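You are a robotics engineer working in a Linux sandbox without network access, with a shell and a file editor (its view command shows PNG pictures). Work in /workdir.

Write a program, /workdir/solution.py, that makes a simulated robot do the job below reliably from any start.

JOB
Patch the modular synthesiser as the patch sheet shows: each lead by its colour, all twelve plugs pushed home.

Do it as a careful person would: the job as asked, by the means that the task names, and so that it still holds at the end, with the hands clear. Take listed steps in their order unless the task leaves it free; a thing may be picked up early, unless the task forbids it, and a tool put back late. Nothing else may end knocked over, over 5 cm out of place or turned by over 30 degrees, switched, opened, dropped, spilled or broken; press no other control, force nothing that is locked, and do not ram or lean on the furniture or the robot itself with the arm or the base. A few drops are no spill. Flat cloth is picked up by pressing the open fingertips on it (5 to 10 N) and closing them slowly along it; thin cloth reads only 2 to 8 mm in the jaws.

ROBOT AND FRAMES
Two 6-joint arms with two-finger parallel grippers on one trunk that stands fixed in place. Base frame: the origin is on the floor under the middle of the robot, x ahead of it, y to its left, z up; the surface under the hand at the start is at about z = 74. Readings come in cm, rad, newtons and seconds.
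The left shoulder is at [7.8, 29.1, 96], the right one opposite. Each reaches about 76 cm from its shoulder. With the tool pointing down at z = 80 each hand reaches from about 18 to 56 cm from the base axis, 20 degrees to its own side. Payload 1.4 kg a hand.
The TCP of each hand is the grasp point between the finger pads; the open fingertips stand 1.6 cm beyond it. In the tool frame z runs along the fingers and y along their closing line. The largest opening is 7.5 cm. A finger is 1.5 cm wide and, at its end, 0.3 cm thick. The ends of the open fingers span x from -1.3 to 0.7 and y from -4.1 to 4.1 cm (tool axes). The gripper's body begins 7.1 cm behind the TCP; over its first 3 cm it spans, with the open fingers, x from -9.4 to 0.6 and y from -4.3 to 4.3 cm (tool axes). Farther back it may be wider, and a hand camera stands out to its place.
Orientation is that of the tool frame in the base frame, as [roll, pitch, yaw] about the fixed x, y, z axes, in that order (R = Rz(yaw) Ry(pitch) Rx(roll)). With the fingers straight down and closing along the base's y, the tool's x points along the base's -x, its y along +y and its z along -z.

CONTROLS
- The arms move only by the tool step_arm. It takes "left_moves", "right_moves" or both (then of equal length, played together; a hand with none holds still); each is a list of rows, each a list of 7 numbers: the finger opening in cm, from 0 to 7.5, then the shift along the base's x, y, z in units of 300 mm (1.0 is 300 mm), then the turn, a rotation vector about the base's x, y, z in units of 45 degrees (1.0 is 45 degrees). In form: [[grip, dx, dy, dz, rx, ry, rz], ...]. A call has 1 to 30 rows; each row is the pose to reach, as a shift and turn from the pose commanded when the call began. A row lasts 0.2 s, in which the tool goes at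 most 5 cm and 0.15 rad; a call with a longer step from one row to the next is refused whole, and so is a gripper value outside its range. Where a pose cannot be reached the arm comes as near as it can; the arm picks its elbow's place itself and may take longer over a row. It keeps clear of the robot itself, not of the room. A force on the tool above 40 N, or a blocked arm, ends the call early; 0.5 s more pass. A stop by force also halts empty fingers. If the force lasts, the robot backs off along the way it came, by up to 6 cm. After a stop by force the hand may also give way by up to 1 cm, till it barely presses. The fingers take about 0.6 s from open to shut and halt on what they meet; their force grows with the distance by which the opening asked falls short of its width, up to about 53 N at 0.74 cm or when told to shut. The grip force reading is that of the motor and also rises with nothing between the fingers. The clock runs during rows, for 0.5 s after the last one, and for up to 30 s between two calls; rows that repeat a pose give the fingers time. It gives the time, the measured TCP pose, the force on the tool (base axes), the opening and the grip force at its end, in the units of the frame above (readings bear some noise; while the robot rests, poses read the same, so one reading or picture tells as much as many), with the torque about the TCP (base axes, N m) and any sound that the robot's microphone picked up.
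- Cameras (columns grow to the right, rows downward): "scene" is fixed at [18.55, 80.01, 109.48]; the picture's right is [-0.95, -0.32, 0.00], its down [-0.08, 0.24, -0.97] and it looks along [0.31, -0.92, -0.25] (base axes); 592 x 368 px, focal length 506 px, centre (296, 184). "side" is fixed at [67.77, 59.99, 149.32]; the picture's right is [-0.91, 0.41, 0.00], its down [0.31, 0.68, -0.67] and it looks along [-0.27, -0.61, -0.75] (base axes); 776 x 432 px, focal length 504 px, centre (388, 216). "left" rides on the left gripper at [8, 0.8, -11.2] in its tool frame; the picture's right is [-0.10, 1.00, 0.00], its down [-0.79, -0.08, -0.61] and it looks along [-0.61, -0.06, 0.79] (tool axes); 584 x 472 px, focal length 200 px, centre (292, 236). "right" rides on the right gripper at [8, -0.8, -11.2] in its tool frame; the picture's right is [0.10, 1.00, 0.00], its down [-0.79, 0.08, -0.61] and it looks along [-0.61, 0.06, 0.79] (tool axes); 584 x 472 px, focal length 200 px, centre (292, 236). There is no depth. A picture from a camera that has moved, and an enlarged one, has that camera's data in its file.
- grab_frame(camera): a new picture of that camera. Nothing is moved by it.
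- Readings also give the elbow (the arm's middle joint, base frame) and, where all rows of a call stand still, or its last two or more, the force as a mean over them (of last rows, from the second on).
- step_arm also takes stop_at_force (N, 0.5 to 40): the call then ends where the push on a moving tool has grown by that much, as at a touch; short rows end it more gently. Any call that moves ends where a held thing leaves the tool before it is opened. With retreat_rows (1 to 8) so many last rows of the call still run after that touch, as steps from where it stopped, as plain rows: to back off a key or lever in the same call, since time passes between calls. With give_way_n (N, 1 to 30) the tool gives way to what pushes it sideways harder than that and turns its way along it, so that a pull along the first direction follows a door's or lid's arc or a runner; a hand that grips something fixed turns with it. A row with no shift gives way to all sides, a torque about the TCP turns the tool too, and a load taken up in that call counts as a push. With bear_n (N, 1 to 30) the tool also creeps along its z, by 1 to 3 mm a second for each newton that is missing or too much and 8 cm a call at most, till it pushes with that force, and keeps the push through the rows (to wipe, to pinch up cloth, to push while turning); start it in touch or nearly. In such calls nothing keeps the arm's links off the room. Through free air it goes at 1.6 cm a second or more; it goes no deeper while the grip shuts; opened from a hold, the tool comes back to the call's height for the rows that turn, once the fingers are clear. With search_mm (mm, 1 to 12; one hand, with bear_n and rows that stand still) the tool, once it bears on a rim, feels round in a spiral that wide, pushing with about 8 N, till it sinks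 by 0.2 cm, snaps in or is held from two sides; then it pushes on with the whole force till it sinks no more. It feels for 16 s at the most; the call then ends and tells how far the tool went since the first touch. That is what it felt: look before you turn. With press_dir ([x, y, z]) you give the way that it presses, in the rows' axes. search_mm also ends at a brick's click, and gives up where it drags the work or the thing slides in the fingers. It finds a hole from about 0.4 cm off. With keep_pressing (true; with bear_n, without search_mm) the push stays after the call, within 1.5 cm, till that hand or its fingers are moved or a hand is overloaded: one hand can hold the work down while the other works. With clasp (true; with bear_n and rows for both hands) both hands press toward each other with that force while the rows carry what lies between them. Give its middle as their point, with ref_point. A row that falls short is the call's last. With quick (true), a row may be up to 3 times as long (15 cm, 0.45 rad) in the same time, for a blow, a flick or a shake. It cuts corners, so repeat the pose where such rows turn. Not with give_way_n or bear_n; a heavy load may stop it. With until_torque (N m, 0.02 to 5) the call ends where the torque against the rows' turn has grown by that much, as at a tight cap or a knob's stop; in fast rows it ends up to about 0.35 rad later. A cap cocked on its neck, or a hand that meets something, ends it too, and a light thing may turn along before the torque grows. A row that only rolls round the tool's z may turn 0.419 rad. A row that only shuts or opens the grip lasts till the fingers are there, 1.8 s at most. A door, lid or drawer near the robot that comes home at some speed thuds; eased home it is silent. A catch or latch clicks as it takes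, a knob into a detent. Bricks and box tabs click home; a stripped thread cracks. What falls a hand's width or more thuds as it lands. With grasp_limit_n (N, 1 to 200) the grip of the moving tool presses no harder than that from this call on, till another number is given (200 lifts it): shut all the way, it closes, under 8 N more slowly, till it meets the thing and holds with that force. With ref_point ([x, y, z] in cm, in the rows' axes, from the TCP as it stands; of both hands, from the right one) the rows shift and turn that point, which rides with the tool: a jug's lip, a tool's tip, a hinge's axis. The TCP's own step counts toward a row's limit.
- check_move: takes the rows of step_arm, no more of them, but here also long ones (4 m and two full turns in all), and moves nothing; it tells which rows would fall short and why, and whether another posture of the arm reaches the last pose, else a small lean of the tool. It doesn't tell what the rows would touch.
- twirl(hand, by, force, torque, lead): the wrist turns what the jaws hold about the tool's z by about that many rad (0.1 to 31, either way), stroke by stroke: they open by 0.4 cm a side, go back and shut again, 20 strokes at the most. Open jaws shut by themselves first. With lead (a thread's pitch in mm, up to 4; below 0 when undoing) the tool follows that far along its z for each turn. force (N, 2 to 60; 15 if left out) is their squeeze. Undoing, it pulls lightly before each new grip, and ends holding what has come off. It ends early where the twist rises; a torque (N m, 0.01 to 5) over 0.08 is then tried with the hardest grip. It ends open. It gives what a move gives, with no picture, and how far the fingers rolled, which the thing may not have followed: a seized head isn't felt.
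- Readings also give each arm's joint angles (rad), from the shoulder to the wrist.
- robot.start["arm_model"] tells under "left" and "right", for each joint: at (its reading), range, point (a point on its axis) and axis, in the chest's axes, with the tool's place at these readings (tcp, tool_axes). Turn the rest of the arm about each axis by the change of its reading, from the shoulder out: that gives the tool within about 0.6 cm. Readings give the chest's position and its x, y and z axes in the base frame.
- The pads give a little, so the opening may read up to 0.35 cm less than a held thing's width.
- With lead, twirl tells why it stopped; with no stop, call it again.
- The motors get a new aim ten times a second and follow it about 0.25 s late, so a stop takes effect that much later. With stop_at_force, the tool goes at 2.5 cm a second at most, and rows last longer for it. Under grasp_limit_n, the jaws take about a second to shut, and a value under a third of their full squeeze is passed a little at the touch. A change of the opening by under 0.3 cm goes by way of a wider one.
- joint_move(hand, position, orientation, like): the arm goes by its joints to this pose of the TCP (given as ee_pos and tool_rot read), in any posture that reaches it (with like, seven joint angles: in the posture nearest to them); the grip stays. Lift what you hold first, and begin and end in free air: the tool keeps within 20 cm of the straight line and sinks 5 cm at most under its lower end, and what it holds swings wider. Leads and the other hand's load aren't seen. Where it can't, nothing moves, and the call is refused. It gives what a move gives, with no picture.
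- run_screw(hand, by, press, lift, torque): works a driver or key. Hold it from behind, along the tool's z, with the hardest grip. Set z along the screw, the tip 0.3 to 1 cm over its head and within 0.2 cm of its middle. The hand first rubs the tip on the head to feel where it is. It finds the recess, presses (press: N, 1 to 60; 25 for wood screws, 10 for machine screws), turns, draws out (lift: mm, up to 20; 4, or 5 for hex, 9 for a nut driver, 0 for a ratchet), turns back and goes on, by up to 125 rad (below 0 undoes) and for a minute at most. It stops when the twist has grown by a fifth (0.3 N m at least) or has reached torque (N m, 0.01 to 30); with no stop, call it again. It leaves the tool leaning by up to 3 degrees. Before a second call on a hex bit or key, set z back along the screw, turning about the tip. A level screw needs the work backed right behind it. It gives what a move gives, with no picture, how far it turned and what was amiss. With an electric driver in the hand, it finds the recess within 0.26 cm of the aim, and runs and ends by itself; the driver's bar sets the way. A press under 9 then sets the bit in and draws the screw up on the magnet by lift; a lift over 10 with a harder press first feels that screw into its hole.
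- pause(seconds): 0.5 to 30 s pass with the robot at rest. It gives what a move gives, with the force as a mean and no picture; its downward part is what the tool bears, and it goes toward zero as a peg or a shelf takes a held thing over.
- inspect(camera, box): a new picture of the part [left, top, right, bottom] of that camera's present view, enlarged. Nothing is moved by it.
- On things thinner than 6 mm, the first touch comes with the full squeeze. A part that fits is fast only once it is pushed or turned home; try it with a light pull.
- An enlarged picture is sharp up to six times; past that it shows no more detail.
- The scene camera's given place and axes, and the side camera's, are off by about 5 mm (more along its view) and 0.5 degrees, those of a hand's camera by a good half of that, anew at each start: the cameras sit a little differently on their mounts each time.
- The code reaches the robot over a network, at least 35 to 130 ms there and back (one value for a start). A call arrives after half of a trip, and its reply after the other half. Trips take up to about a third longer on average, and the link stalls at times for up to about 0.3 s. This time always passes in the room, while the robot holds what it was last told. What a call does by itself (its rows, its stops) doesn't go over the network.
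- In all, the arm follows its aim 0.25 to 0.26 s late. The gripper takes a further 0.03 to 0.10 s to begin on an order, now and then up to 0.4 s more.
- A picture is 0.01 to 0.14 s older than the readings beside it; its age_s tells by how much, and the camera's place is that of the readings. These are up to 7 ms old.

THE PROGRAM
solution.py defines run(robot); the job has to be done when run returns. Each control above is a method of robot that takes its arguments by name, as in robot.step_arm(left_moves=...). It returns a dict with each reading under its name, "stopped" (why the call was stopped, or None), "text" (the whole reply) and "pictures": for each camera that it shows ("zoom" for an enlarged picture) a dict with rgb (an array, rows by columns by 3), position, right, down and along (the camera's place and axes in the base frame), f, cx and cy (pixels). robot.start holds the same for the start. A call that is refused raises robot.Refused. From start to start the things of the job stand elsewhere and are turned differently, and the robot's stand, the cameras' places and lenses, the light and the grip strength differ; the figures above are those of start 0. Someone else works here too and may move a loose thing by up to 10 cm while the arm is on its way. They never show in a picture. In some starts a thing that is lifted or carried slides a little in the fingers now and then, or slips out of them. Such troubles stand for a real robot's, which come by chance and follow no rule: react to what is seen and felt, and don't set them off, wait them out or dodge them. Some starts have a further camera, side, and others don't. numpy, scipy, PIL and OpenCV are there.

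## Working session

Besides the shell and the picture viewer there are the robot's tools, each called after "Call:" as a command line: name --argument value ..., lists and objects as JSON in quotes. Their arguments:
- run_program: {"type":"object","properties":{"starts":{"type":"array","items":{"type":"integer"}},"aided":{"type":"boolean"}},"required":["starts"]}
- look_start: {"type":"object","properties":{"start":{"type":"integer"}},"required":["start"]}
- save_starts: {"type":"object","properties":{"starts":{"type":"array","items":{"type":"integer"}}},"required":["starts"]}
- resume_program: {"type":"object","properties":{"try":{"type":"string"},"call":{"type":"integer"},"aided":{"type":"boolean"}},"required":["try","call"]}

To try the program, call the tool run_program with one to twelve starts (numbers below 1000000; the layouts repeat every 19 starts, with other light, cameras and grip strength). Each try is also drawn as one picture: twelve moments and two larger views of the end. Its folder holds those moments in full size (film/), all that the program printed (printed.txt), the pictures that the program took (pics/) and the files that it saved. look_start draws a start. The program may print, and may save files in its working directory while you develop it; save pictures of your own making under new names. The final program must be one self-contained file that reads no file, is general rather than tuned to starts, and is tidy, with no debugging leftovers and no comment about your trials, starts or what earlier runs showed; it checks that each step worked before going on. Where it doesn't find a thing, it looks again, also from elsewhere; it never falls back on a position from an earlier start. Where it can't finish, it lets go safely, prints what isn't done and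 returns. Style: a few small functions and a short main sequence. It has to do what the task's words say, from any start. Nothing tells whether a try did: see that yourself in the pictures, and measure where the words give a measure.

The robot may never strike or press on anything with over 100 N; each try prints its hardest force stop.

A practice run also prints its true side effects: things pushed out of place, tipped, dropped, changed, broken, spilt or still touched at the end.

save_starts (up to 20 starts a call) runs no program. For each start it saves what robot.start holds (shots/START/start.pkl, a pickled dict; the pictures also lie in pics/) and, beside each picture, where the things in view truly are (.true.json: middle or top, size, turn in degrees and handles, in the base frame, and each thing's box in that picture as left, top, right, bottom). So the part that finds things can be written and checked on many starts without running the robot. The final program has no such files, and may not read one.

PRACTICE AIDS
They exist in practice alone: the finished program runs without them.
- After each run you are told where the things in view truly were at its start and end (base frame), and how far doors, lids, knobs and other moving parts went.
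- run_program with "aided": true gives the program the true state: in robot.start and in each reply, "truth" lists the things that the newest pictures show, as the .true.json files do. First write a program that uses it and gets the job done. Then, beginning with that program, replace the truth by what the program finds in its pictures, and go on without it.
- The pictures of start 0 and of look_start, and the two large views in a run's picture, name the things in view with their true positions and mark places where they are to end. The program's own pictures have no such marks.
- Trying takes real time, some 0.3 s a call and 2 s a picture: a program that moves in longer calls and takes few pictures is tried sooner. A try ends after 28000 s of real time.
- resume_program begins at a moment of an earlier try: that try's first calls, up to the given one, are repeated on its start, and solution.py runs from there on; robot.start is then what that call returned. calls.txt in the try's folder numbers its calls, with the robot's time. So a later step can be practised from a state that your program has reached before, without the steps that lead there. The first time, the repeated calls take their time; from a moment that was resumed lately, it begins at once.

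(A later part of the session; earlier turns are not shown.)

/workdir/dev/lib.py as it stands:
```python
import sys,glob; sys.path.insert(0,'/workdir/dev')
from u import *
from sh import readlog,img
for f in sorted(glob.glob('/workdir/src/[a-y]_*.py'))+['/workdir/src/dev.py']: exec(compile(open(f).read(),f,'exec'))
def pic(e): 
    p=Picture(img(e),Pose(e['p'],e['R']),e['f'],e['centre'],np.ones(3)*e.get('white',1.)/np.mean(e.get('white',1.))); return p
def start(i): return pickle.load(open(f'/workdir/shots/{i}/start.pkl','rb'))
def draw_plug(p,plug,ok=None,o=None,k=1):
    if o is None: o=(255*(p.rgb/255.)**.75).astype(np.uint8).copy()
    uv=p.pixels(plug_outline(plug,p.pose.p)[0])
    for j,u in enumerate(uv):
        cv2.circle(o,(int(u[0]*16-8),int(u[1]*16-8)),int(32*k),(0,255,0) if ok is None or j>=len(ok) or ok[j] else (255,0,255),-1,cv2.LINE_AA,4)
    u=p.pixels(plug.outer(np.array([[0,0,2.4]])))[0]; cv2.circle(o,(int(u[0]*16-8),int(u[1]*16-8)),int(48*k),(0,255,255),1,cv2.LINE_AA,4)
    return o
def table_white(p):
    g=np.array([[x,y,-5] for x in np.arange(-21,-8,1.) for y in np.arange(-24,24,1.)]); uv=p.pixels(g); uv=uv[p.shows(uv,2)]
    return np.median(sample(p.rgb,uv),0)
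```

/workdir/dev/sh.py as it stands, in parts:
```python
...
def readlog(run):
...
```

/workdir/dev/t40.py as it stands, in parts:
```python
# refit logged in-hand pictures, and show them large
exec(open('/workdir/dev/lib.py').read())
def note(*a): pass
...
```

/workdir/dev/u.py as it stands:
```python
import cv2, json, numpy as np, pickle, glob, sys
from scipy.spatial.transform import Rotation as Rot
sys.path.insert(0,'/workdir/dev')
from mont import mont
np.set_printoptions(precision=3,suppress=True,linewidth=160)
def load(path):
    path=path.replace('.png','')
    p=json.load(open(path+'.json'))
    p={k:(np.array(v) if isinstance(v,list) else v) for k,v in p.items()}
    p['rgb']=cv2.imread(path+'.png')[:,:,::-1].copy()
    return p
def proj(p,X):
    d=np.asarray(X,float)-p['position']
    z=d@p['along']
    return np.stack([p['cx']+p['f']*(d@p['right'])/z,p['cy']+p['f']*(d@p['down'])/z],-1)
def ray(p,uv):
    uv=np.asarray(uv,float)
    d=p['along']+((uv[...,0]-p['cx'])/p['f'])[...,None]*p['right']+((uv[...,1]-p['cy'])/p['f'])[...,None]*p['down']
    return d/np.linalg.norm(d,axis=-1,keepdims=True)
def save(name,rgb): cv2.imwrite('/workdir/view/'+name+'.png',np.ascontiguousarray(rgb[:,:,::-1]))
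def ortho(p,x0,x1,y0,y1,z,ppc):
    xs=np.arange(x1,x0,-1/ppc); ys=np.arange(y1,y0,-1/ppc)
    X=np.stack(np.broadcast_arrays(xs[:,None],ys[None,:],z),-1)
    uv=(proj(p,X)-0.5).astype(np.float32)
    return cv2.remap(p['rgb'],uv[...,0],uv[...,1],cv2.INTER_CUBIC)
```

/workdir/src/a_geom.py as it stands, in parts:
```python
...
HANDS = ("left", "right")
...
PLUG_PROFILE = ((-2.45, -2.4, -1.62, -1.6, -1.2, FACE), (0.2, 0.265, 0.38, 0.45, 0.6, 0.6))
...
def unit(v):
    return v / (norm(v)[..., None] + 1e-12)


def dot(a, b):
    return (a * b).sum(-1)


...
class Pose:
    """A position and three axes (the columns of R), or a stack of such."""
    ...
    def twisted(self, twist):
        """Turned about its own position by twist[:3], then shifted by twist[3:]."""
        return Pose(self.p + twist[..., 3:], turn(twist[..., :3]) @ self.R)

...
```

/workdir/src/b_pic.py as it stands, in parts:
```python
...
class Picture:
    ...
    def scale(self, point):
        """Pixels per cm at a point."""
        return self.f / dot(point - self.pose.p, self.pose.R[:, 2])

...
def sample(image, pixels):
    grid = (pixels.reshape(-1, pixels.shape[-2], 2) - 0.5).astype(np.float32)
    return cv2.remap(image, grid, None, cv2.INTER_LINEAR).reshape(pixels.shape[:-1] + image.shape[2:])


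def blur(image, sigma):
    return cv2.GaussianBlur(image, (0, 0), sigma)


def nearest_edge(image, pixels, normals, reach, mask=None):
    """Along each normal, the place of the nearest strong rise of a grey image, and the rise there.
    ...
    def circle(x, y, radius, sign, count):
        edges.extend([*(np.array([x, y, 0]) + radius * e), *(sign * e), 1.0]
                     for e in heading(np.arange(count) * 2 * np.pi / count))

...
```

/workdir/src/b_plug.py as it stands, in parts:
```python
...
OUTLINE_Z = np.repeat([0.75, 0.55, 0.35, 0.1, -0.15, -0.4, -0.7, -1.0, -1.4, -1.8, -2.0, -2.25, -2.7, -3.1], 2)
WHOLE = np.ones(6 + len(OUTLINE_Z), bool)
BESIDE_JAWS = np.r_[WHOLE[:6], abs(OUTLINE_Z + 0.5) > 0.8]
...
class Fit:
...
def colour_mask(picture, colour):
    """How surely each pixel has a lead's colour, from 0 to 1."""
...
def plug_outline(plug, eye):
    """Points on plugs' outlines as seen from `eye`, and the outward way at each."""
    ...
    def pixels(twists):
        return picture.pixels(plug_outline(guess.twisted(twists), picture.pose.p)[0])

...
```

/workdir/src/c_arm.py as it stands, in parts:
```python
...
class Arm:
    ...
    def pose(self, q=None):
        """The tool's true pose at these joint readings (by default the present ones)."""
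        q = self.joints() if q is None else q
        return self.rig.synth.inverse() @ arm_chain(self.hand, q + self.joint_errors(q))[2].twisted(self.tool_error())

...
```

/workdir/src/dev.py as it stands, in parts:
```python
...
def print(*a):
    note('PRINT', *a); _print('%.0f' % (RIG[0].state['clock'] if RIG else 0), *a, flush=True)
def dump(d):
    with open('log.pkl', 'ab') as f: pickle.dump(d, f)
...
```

View /workdir/view/a.png

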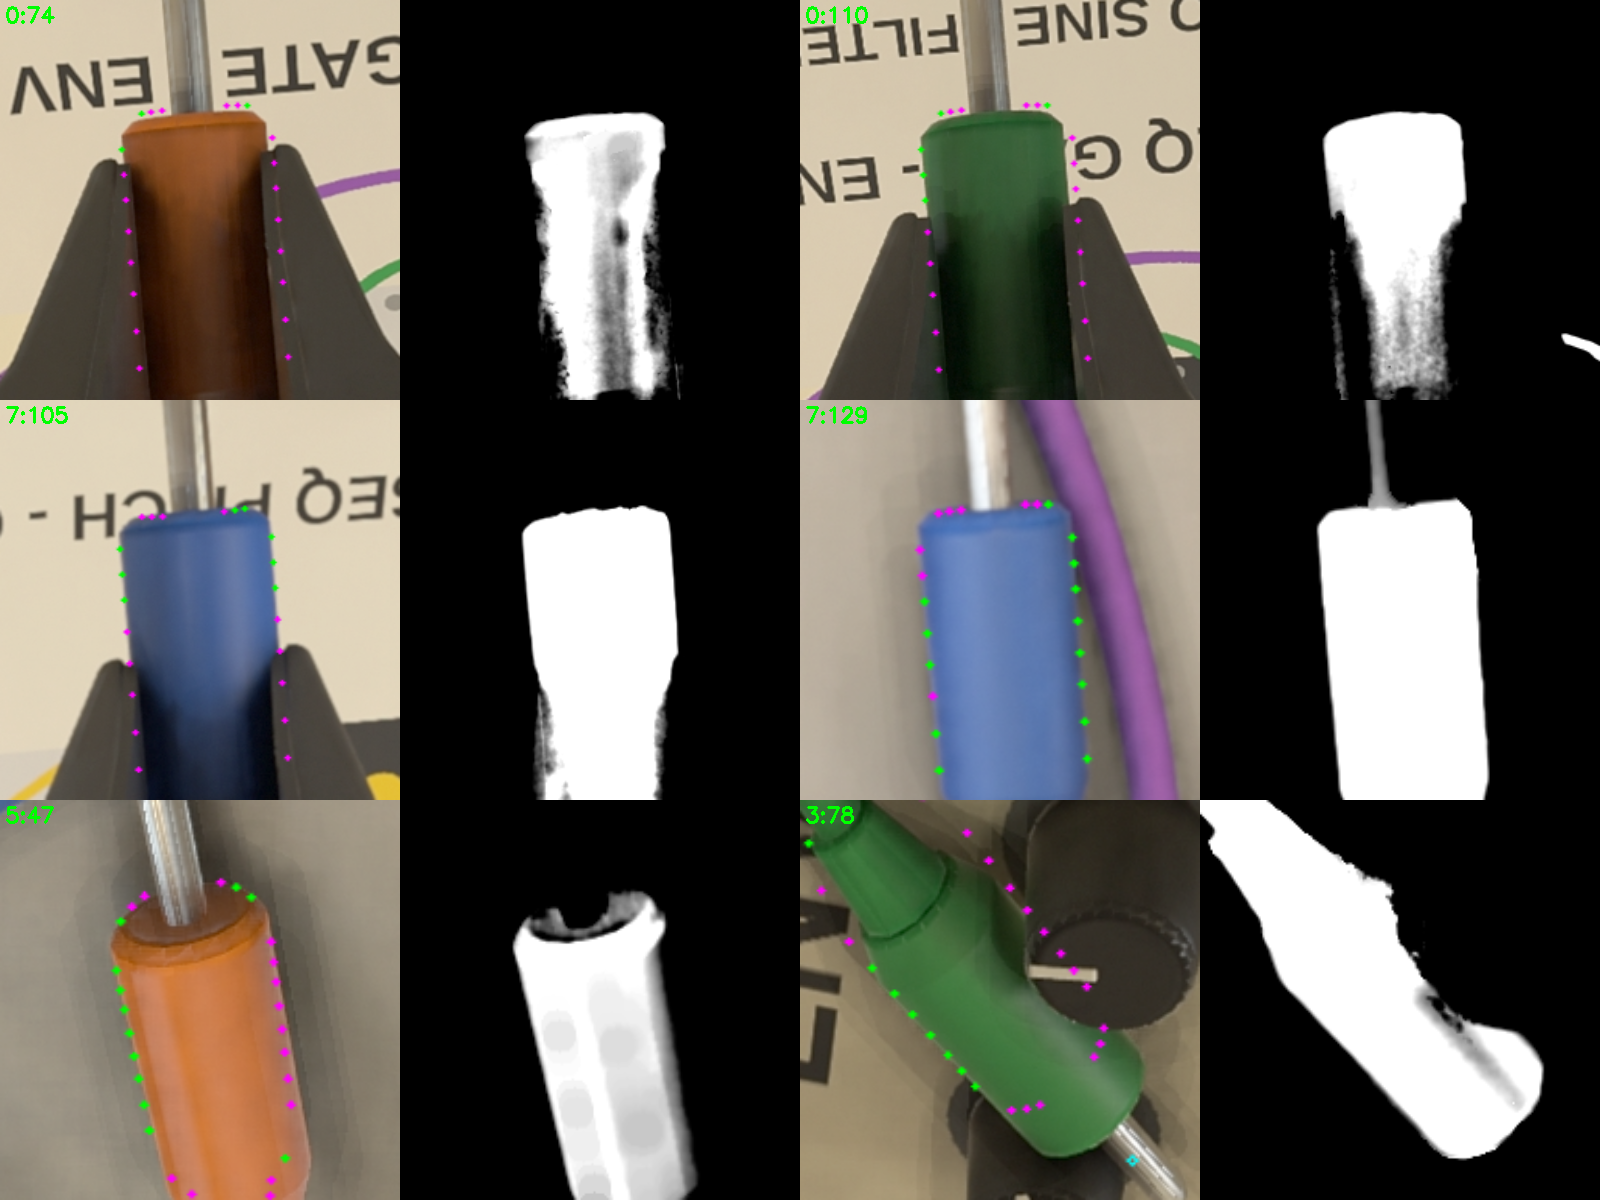

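```bash
cd /workdir && cat > dev/t41.py <<'EOF'
# residuals of the outline model over logged zooms
exec(open('/workdir/dev/lib.py').read())
from scipy.optimize import least_squares
def note(*a): pass
D=[]
for run in ('013_start0','013_start3','013_start5','013_start7'):
    for e in readlog(run):
        if e['cam'] in HANDS and e['f']>300 and e['fits']:
            f=e['fits'][-1]; p=pic(e); plug=Pose(*f['plug']); held=e['opening']==0
            if f['ok'].sum()>=(9 if held else 21) and p.scale(plug.p)>45 and f['colour']!='orange':
                pts,out=plug_outline(plug,p.pose.p); inward=unit(p.pixels(pts-.01*out)-p.pixels(pts))
                found,rise=nearest_edge(blur(p.rgb.astype(np.float32),.8),p.pixels(pts),inward,6,colour_mask(p,f['colour']))
                p.rgb=None
                D.append((p,plug,inward,found,(rise>5)&(BESIDE_JAWS if held else WHOLE),held))
pickle.dump([((p.pose.p,p.pose.R,p.f,p.centre),(pl.p,pl.R),*r) for p,pl,*r in D],open('/tmp/D.pkl','wb'))
for H in (0,1):
    R=[];S=[]
    for p,plug,inward,found,ok,held in D:
        if held!=H: continue
        sc=p.scale(plug.p)
        def res(t): return dot(p.pixels(plug_outline(plug.twisted(t),p.pose.p)[0])-found,inward)/sc
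        t=least_squares(lambda t: np.r_[res(t)[ok]/.02,t/[.1,.1,.1,.3,.3,.3]],np.zeros(6),loss='soft_l1').x
        R.append(np.where(ok,res(t),np.nan)); S.append(plug.R[:,2]@unit(plug.p-p.pose.p))
    R=np.array(R); np.set_printoptions(precision=3)
    print('held',H,len(R),'slant',np.percentile(S,[10,50,90]))
    print('face',np.nanmedian(R[:,:6].reshape(-1,3,2),(0,2)))
    print(np.c_[OUTLINE_Z[::2],np.nanmedian(R[:,6:].reshape(len(R),-1,2),(0,2)),np.nanmedian(abs(R[:,6:].reshape(len(R),-1,2)),(0,2))].T)
EOF
python3 dev/t41.py 2>&1 | grep -v -i warn; python3 - <<'EOF'
exec(open('/workdir/dev/lib.py').read())
L=readlog('013_start7'); ims=[]
for i in (129,177):
    e=L[i]; p=pic(e); pl=Pose(*e['fits'][-1]['plug']); z=pl.R[:,2]; a=unit(np.cross(z,pl.p-p.pose.p))
    zs=np.arange(-3.5,2.8,1/250); rs=np.arange(-.8,.8,1/250)
    im=sample(p.rgb,p.pixels(pl.p+zs[None,:,None]*z+rs[:,None,None]*a)).copy()
    for k in range(len(zs)):
        r=np.interp(zs[k],*PLUG_PROFILE)
        if k%12==0 and zs[k]<1:
            for s in (1,-1): cv2.circle(im,(k,int((.8+s*r)*250)),1,(255,0,0),-1)
    for v in np.arange(-3.5,2.8,.5): cv2.putText(im,'|%.1f'%v,(int((v+3.5)*250)-2,20),0,.5,(0,0,0))
    ims.append(im); print(z@unit(pl.p-p.pose.p))
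save('a',np.vstack(ims))
EOF
```

```text
0 held 0 60 slant [-0.402 -0.085  0.313]
0 face [-0.001  0.001  0.001]
0 [[ 0.75   0.55   0.35   0.1   -0.15  -0.4   -0.7   -1.    -1.4   -1.8   -2.    -2.25  -2.7   -3.1  ]
 [-0.001 -0.002 -0.001 -0.001 -0.002 -0.003 -0.003 -0.004 -0.006  0.008  0.006  0.008 -0.002  0.004]
 [ 0.006  0.005  0.004  0.003  0.003  0.004  0.005  0.007  0.009  0.01   0.012  0.012  0.016  0.04 ]]
0 held 1 39 slant [-0.227 -0.152  0.01 ]
0 face [-0.     0.001 -0.003]
  print(np.c_[OUTLINE_Z[::2],np.nanmedian(R[:,6:].reshape(len(R),-1,2),(0,2)),np.nanmedian(abs(R[:,6:].reshape(len(R),-1,2)),(0,2))].T)
0 [[ 0.75   0.55   0.35   0.1   -0.15  -0.4   -0.7   -1.    -1.4   -1.8   -2.    -2.25  -2.7   -3.1  ]
 [-0.001 -0.002 -0.001    nan    nan    nan    nan    nan -0.014  0.002  0.003  0.002 -0.003 -0.005]
 [ 0.005  0.005  0.005    nan    nan    nan    nan    nan  0.017  0.005  0.007  0.008  0.012  0.014]]
0 -0.12293946591283478
0 -0.3940194435946315
```

View /workdir/view/a.png

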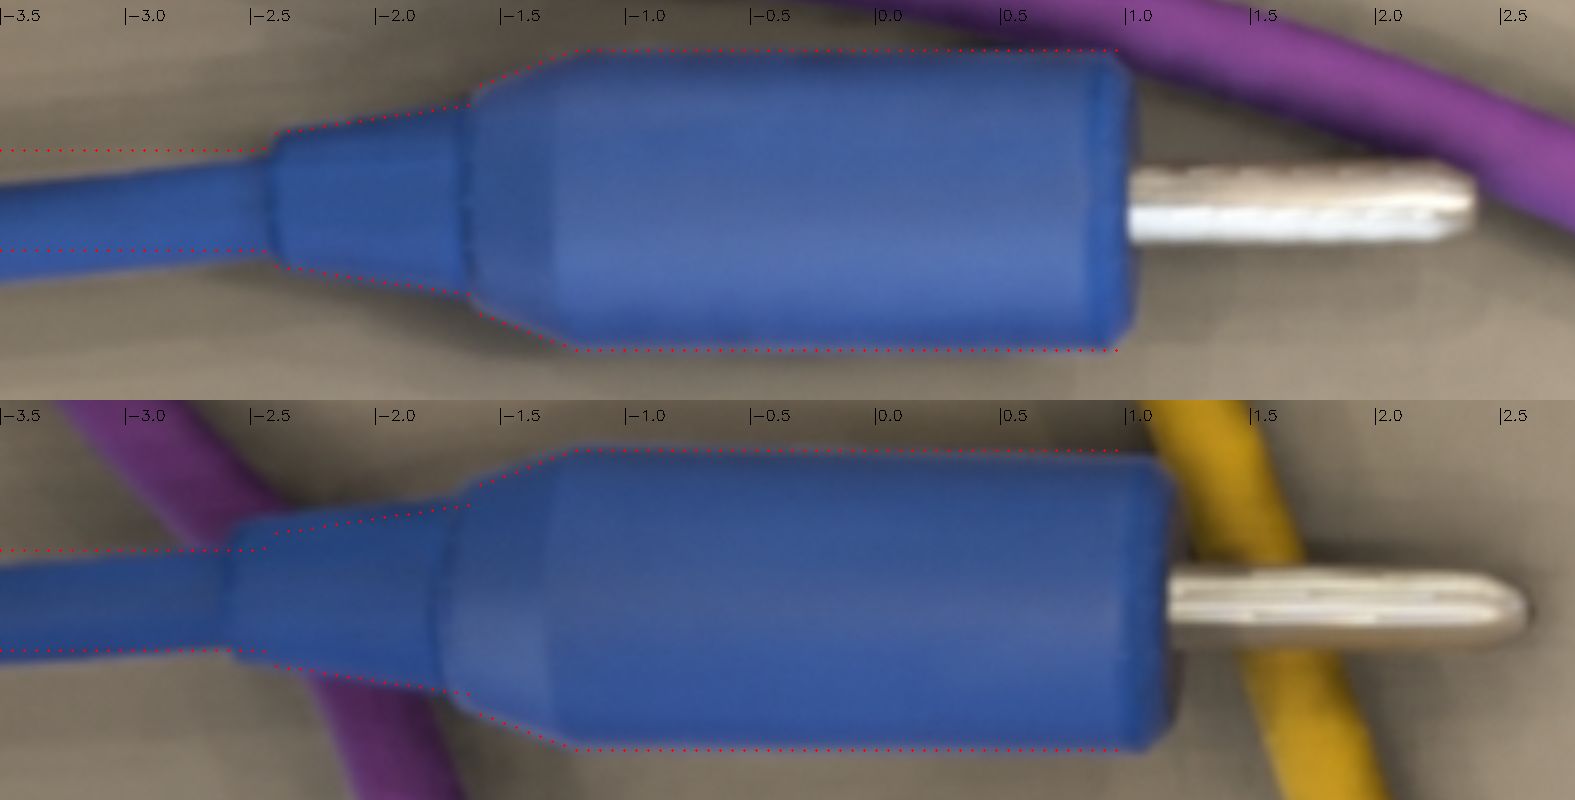

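```bash
cd /workdir; wc -l src/*.py; cat src/a_geom.py src/b_pic.py
```

```text
  174 src/a_geom.py
  192 src/b_pic.py
  174 src/b_plug.py
  212 src/c_arm.py
  252 src/d_plan.py
   50 src/dev.py
  138 src/e_find.py
  274 src/f_work.py
 1466 total
"""Patch the modular synthesiser as its patch sheet shows.

Lengths are in cm. Work is planned in the synth frame: the origin lies on the panel in the middle of the rear row
of jacks, x points to the rear, y to the left and z up.
"""
from contextlib import suppress
from dataclasses import dataclass, replace

import cv2
import numpy as np
from scipy.spatial.transform import Rotation

X, Y, Z = np.eye(3)
HANDS = ("left", "right")

# The patch: each lead's hue (degrees), length, and two jacks.
LEADS = {"orange": (24, 22, "FILTER OUT", "AMP IN"), "green": (136, 24, "LFO SINE", "FILTER CUTOFF"),
         "blue": (223.5, 32, "OSC PULSE", "FILTER IN"), "red": (1.5, 22, "SEQ PITCH", "OSC PITCH"),
         "yellow": (49, 28, "ENV GATE", "SEQ GATE"), "purple": (264, 34, "ENV OUT", "AMP LEVEL")}

# The synthesiser.
MODULES = {"SEQ": ("CLOCK", "PITCH", "GATE"), "OSC": ("PITCH", "PULSE", "SINE"), "ENV": ("GATE", "PEAK", "OUT"),
           "LFO": ("RESET", "RAMP", "SINE"), "FILTER": ("IN", "OUT", "CUTOFF"), "AMP": ("IN", "OUT", "LEVEL")}
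JACKS = {f"{module} {name}": np.array([x, 17.5 - 7 * m + y, 0.0])
         for m, (module, names) in enumerate(MODULES.items())
         for name, (x, y) in zip(names, ((0, 1.75), (0, -1.75), (-3.4, 0)))}
DARK_MODULES = (0, 3)
PANEL_FRONT, PANEL_REAR = -5.52, 7.93
CASE = (-5.8, -22.3, -9), (8.1, 22.3, 0)
TABLE = -5.0
TABLE_HEIGHT = 74.0

# A plug's pose has z along the pin and its origin FACE behind the front face. The profile is the radius by z.
FACE, PIN_LENGTH, PLUG_RADIUS = 1.0, 1.4, 0.6
PLUG_PROFILE = ((-2.45, -2.4, -1.62, -1.6, -1.2, FACE), (0.2, 0.265, 0.38, 0.45, 0.6, 0.6))
LOOSE = 0.25  # a plug that stands higher than this above the panel is not home
ROUNDS = 1

# The arms.
SHOULDERS = {"left": np.array([6.0, 30.0, 96.0]), "right": np.array([6.0, -30.0, 96.0])}
SHOULDER_OFFSET, UPPER_ARM, FOREARM, FOREARM_BEND, WRIST_LINK = 2.0, 26.4, 25.225, 0.2402, 7.4
WRIST_TO_TCP = np.array([4.4, 0.0, 16.63])
FINGERTIP = np.array([0.125, 0.0, 1.6])
JOINT_LOW = np.array([-2.5, -1.5, 0.4, -1.51, -1.35, -2.03])
JOINT_HIGH = np.array([2.5, 2.0, 3.02, 1.51, 1.35, 2.03])
SLACK = np.array([0.005, 0.0135, 0.009, 0.006, 0.008, 0.0065])  # rad by which friction keeps each joint behind its aim
STIFFNESS = np.array([8000, 8000, 8000, 1000, 1000, 1000])  # N cm / rad


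# ---------------------------------------------------------------- geometry

def norm(v):
    return np.linalg.norm(v, axis=-1)


def unit(v):
    return v / (norm(v)[..., None] + 1e-12)


def dot(a, b):
    return (a * b).sum(-1)


def heading(angle):
    return np.stack([np.cos(angle), np.sin(angle), 0 * angle], -1)


def turn(rotvec):
    return Rotation.from_rotvec(rotvec).as_matrix()


def rotvec(R):
    return Rotation.from_matrix(R).as_rotvec()


@dataclass
class Pose:
    """A position and three axes (the columns of R), or a stack of such."""
    p: np.ndarray
    R: np.ndarray

    def __matmul__(self, other):
        return Pose(self.p + (self.R @ other.p[..., None])[..., 0], self.R @ other.R)

    def __getitem__(self, index):
        return Pose(self.p[index], self.R[index])

    def inverse(self):
        back = np.swapaxes(self.R, -1, -2)
        return Pose(-(back @ self.p[..., None])[..., 0], back)

    def outer(self, points):
        return points @ np.swapaxes(self.R, -1, -2) + self.p[..., None, :]

    def inner(self, points):
        return (points - self.p[..., None, :]) @ self.R

    def shifted(self, by):
        p = self.p + by
        return Pose(p, np.broadcast_to(self.R, p.shape + (3,)))

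    def twisted(self, twist):
        """Turned about its own position by twist[:3], then shifted by twist[3:]."""
        return Pose(self.p + twist[..., 3:], turn(twist[..., :3]) @ self.R)

    def twist_to(self, other):
        return np.concatenate([rotvec(other.R @ np.swapaxes(self.R, -1, -2)), other.p - self.p], -1)


def pointing(p, z):
    """Poses at p with their z along the given directions."""
    p, z = np.broadcast_arrays(p, unit(z))
    x = unit(np.cross(np.where(abs(z[..., 2:]) < 0.95, Z, X), z))
    return Pose(p, np.stack([x, np.cross(z, x), z], -1))


def aligned(plug, other):
    """The pose `other`, spun about its z to be as like `plug` as can be."""
    a, b = plug.R[:, 2], other.R[:, 2]
    return Pose(other.p, turn(unit(np.cross(a, b)) * np.arctan2(norm(np.cross(a, b)), a @ b)) @ plug.R)


def home_pose(jack):
    return pointing(JACKS[jack] + FACE * Z, -Z)


def joint_angles(hand, tool):
    """The joint angles for tool poses in the base frame. Where one is out of reach, the arm comes out straight."""
    x, y, z = np.moveaxis(tool.R, -1, 0)
    wrist = tool.p - tool.R @ WRIST_TO_TCP - SHOULDERS[hand]
    swing = np.arctan2(wrist[..., 1], wrist[..., 0])
    out, side = heading(swing), heading(swing + np.pi / 2)
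    pitch = np.arctan2(dot(z, out), z[..., 2]) % (2 * np.pi)
    hinge = np.sin(pitch)[..., None] * Z - np.cos(pitch)[..., None] * out
    r = norm(wrist[..., :2]) - SHOULDER_OFFSET - WRIST_LINK * np.sin(pitch)
    h = wrist[..., 2] - WRIST_LINK * np.cos(pitch)
    bend = np.arccos(np.clip((r * r + h * h - UPPER_ARM ** 2 - FOREARM ** 2) / (2 * UPPER_ARM * FOREARM), -1, 1))
    lift = np.arctan2(r, h) - np.arctan2(FOREARM * np.sin(bend), UPPER_ARM + FOREARM * np.cos(bend))
    return np.stack([swing, lift, bend + FOREARM_BEND, pitch - lift - bend - FOREARM_BEND,
                     np.arcsin(np.clip(dot(z, side), -1, 1)), np.arctan2(dot(y, hinge), -dot(x, hinge))], -1)


def joint_margin(q):
    return np.minimum(q - JOINT_LOW, JOINT_HIGH - q).min(-1)


def arm_chain(hand, q):
    """For joint angles: a point on each joint's axis, each axis, and the tool's pose, in the base frame."""
    swing, lift, elbow, nod, yaw, roll = np.moveaxis(q[..., None], -2, 0)
    out, side = heading(swing[..., 0]), heading(swing[..., 0] + np.pi / 2)

    def link(pitch):
        return np.sin(pitch) * out + np.cos(pitch) * Z

    pitch = lift + elbow + nod
    steps = [SHOULDERS[hand] + 0 * out, SHOULDER_OFFSET * out, UPPER_ARM * link(lift),
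             FOREARM * link(lift + elbow - FOREARM_BEND), WRIST_LINK * link(pitch), 0 * out]
    points = np.cumsum(np.stack(steps, -2), -2)
    hinge = link(pitch - np.pi / 2)
    z = np.cos(yaw) * link(pitch) + np.sin(yaw) * side
    x = np.sin(roll) * np.cross(hinge, z) - np.cos(roll) * hinge
    R = np.stack([x, np.cross(z, x), z], -1)
    axes = np.stack([Z + 0 * out, side, side, side, hinge, z], -2)
    return points, axes, Pose(points[..., -1, :] + R @ WRIST_TO_TCP, R)


def box_distance(points, low, high):
    beyond = np.maximum(np.float32(low) - points, points - np.float32(high))
    return norm(np.maximum(beyond, 0)) + np.minimum(beyond.max(-1), 0)


def grid(*axes):
    """Every combination of the values, one a row."""
    return np.stack(np.meshgrid(*axes, indexing="ij"), -1).reshape(-1, len(axes)).astype(float)

# ---------------------------------------------------------------- pictures

@dataclass
class Picture:
    rgb: np.ndarray
    pose: Pose
    f: float
    centre: np.ndarray
    white: np.ndarray = 1.0

    @staticmethod
    def of(data):
        axes = Rotation.from_matrix(np.stack([data["right"], data["down"], data["along"]], 1)).as_matrix()
        return Picture(np.asarray(data["rgb"]), Pose(np.array(data["position"], float), axes), data["f"],
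                       np.array([data["cx"], data["cy"]]))

    @property
    def size(self):
        return np.array(self.rgb.shape[1::-1])

    def pixels(self, points, pose=None):
        seen = (pose or self.pose).inner(points)
        return np.where(seen[..., 2:] > 1, self.centre + self.f * seen[..., :2] / np.maximum(seen[..., 2:], 1), -1e4)

    def rays(self, pixels):
        """The ways from the camera through pixels, each 1 cm deep."""
        return np.concatenate([(pixels - self.centre) / self.f, 1 + 0 * pixels[..., :1]], -1) @ self.pose.R.T

    def scale(self, point):
        """Pixels per cm at a point."""
        return self.f / dot(point - self.pose.p, self.pose.R[:, 2])

    def shows(self, pixels, border=0):
        return ((pixels > border) & (pixels < self.size - border)).all(-1)

    def normals(self, points, tangents, outward):
        """The picture's unit normals to edges that run along `tangents`, on the side of `outward`."""
        here = self.pixels(points)
        normal = unit((self.pixels(points + 0.01 * tangents) - here)[:, ::-1] * [1, -1])
        return normal * np.sign(dot(self.pixels(points + 0.01 * outward) - here, normal))[:, None]


def sample(image, pixels):
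    grid = (pixels.reshape(-1, pixels.shape[-2], 2) - 0.5).astype(np.float32)
    return cv2.remap(image, grid, None, cv2.INTER_LINEAR).reshape(pixels.shape[:-1] + image.shape[2:])


def blur(image, sigma):
    return cv2.GaussianBlur(image, (0, 0), sigma)


def nearest_edge(image, pixels, normals, reach, mask=None):
    """Along each normal, the place of the nearest strong rise of a grey image, and the rise there.

    With a mask, the image is in colour, and any change of it counts where the mask rises.
    """
    steps = np.arange(-reach - 1, reach + 1.1, 0.5)
    places = pixels[:, None] + steps[:, None] * normals[:, None]
    profile = sample(image, places)
    rise, steps, places = profile[:, 2:] - profile[:, :-2], steps[1:-1], places[:, 1:-1]
    if mask is not None:
        inside, outside = (sample(mask, places + gap * normals[:, None]) for gap in (3, -3))
        rise = norm(rise) * np.clip(3 * (inside - outside), 0, 1)
    best = np.clip(np.argmax(rise * np.exp(-0.22 * (steps / reach) ** 2), 1), 1, len(steps) - 2)
    before, peak, after = (rise[np.arange(len(best)), best + k] for k in (-1, 0, 1))
    is_peak = (peak >= before) & (peak >= after)
    offset = steps[best] + is_peak * 0.25 * (before - after) / np.minimum(before - 2 * peak + after, -1e-6)
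    return pixels + offset[:, None] * normals, np.maximum(peak, 0) * is_peak


def robust_fit(errors, x, prior, weights, tolerance):
    """Minimise errors(x), in pixels, with a Gaussian prior about 0; gives x, its covariance and the errors."""
    for _ in range(4):
        e = errors(x + np.vstack([0 * x, 1e-4 * np.eye(len(x))]))
        slope, e = (e[1:] - e[0]).T / 1e-4, e[0]
        w = 4 * weights / (1 + (e / tolerance) ** 2)
        covariance = np.linalg.inv(slope.T @ (slope * w[:, None]) + np.linalg.inv(prior))
        x = x - covariance @ (slope.T @ (w * e) + np.linalg.solve(prior, x))
    return x, covariance, e


def random_search(score, prior, blurs):
    """The offset with the best score(offsets, blur), sought among ever closer samples of a Gaussian prior."""
    rng, x, spread = np.random.default_rng(0), np.zeros(len(prior)), prior
    for k, sigma in enumerate(blurs):
        samples = rng.multivariate_normal(x, spread, 500 if k else 2000)
        best = samples[np.argsort(-score(samples, sigma))[:25]]
        x = best[:8 if k else 1].mean(0)
        spread = 0.7 * (best - x).T @ (best - x) / len(best) + 0.2 * spread
    return x


# ---------------------------------------------------------------- seeing the panel

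def panel_edges():
    """Points on the panel's edges, the direction to the brighter side of each, and its weight (1 for printed circles)."""
    edges = []

    def circle(x, y, radius, sign, count):
        edges.extend([*(np.array([x, y, 0]) + radius * e), *(sign * e), 1.0]
                     for e in heading(np.arange(count) * 2 * np.pi / count))

    for m in range(len(MODULES)):
        y, sign = 17.5 - 7 * m, -1 if m in DARK_MODULES else 1
        for x, dy in ((0, 1.75), (0, -1.75), (-3.4, 0)):
            circle(x, y + dy, 0.22, 1, 8)
            circle(x, y + dy, 0.53, sign, 12)
        for x, dy in ((7.5, 2.71), (7.5, -2.71), (-5.085, 2.71), (-5.085, -2.71)):
            circle(x, y + dy, 0.225, sign, 6)
        if sign > 0:
            edges.extend([PANEL_FRONT, y + dy, 0, *X, 0.7] for dy in np.arange(-3, 3.1, 0.5))
            edges.extend([PANEL_REAR, y + dy, 0, *-X, 0.2] for dy in np.arange(-3, 3.1, 0.5))
    for y, sign in ((14, -1), (0, 1), (-7, -1), (-21, 1)):
        edges.extend([x, y, 0, *(sign * Y), 0.7] for x in np.arange(-5.2, 7.8, 0.4))
    edges = np.array(edges)
    return edges[:, :3], edges[:, 3:6], edges[:, 6]


def locate_camera(picture, prior):
    """The twist that corrects the picture's pose so that the panel's edges fit, with its covariance; or None."""
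    points, brighter, weights = panel_edges()
    keep = picture.shows(picture.pixels(points), 4)
    if keep.sum() < 60:
        return None
    points, brighter, weights = points[keep], brighter[keep], weights[keep]
    normals = picture.normals(points, np.cross(brighter, Z), brighter)
    grey = np.log(picture.rgb.astype(np.float32).mean(2) + 25)

    def pixels(twists):
        return picture.pixels(points, picture.pose.twisted(twists))

    def score(twists, sigma):
        slope = np.dstack(np.gradient(blur(grey, sigma))[::-1]) * np.float32(2.5 * sigma)
        return dot(sample(slope / (norm(slope)[..., None] + 0.25), pixels(twists)), normals) @ weights

    doubt = np.median(pixels(np.random.default_rng(0).multivariate_normal(np.zeros(6), prior, 30)).std(0))
    twist = random_search(score, prior, np.geomspace(max(1.5, doubt / 5), 1.2, 9 if doubt > 6 else 4))
    smooth = blur(grey, 0.8)
    for reach in (5, 3, 2, 2):
        found, rise = nearest_edge(smooth, pixels(twist), normals, reach)
        usable = (rise > 0.03) & picture.shows(found, 4)
        twist, covariance, errors = robust_fit(lambda t: dot(pixels(t) - found, normals), twist, 4 * prior,
                                               usable * weights * np.minimum(rise / 0.1, 1), reach / 4)
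    fitting = usable & (abs(errors) < 0.8)
    circles = weights == 1
    note('panel', int(fitting[circles].sum()), int(circles.sum()), int(fitting[~circles].sum()), int((~circles).sum()), 'doubt %.1f' % doubt, np.degrees(twist[:3]), twist[3:])  # DEV
    if fitting[circles].sum() < max(30, 0.25 * circles.sum()):
        return None
    return twist, covariance



def flat_pose(x, y, yaw):
    return Pose(np.stack([x, y, 0 * x + TABLE_HEIGHT - TABLE], -1), turn(np.multiply.outer(yaw, Z)))


def likely_synth_poses(picture):
    """The poses in the base frame at which the picture best matches the modules' pattern of dark and light."""
    points = grid([-5, -2, 1.5, 7.3], np.arange(-20.1, 21, 1.75), [0])
    pattern = np.where(np.isin((21 - points[:, 1]) // 7, DARK_MODULES), -1.0, 1.0)
    pattern = unit(pattern - pattern.mean())
    grey = blur(np.log(picture.rgb.astype(np.float32).mean(2) + 25), 1.0)

    def match(places):
        seen = sample(grey, picture.pixels(flat_pose(*places.T).outer(points)))
        seen -= seen.mean(1, keepdims=True)
        return seen @ pattern / (norm(seen) + 1)

    places = grid(np.arange(25, 80, 2), np.arange(-60, 60, 2), np.arange(-1.6, 1.6, 0.08))
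    scores = np.concatenate([match(part) for part in np.array_split(places, 20)])
    for _ in range(3):
        rough = places[np.argmax(scores)]
        scores[norm((places - rough) / [6, 6, 0.3]) < 1] = -1
        yield flat_pose(*rough + random_search(lambda by, _: match(rough + by), np.diag([1, 1, 0.04]) ** 2, range(4)))


def placement_doubt(picture):
    """The covariance of a picture's twist while the synth's pose is known only roughly."""
    lever = np.eye(6)
    lever[3:, :3] = np.cross(np.eye(3), picture.pose.p).T
    return lever @ np.diag([0.008, 0.008, 0.02, 0.6, 0.8, 0.6]) ** 2 @ lever.T


def grey_tint(picture):
    """The tint with which the picture shows the grey table and the panel."""
    points = grid(np.arange(-21, 8), np.arange(-21, 22), [0])
    points[points[:, 0] < -6, 2] = TABLE
    pixels = picture.pixels(points)
    colours = sample(picture.rgb, pixels[picture.shows(pixels)]) + 1.0
    colours = colours[colours.min(1) >= np.median(colours.min(1))]
    return np.median(colours / colours.mean(1, keepdims=True), 0)
```

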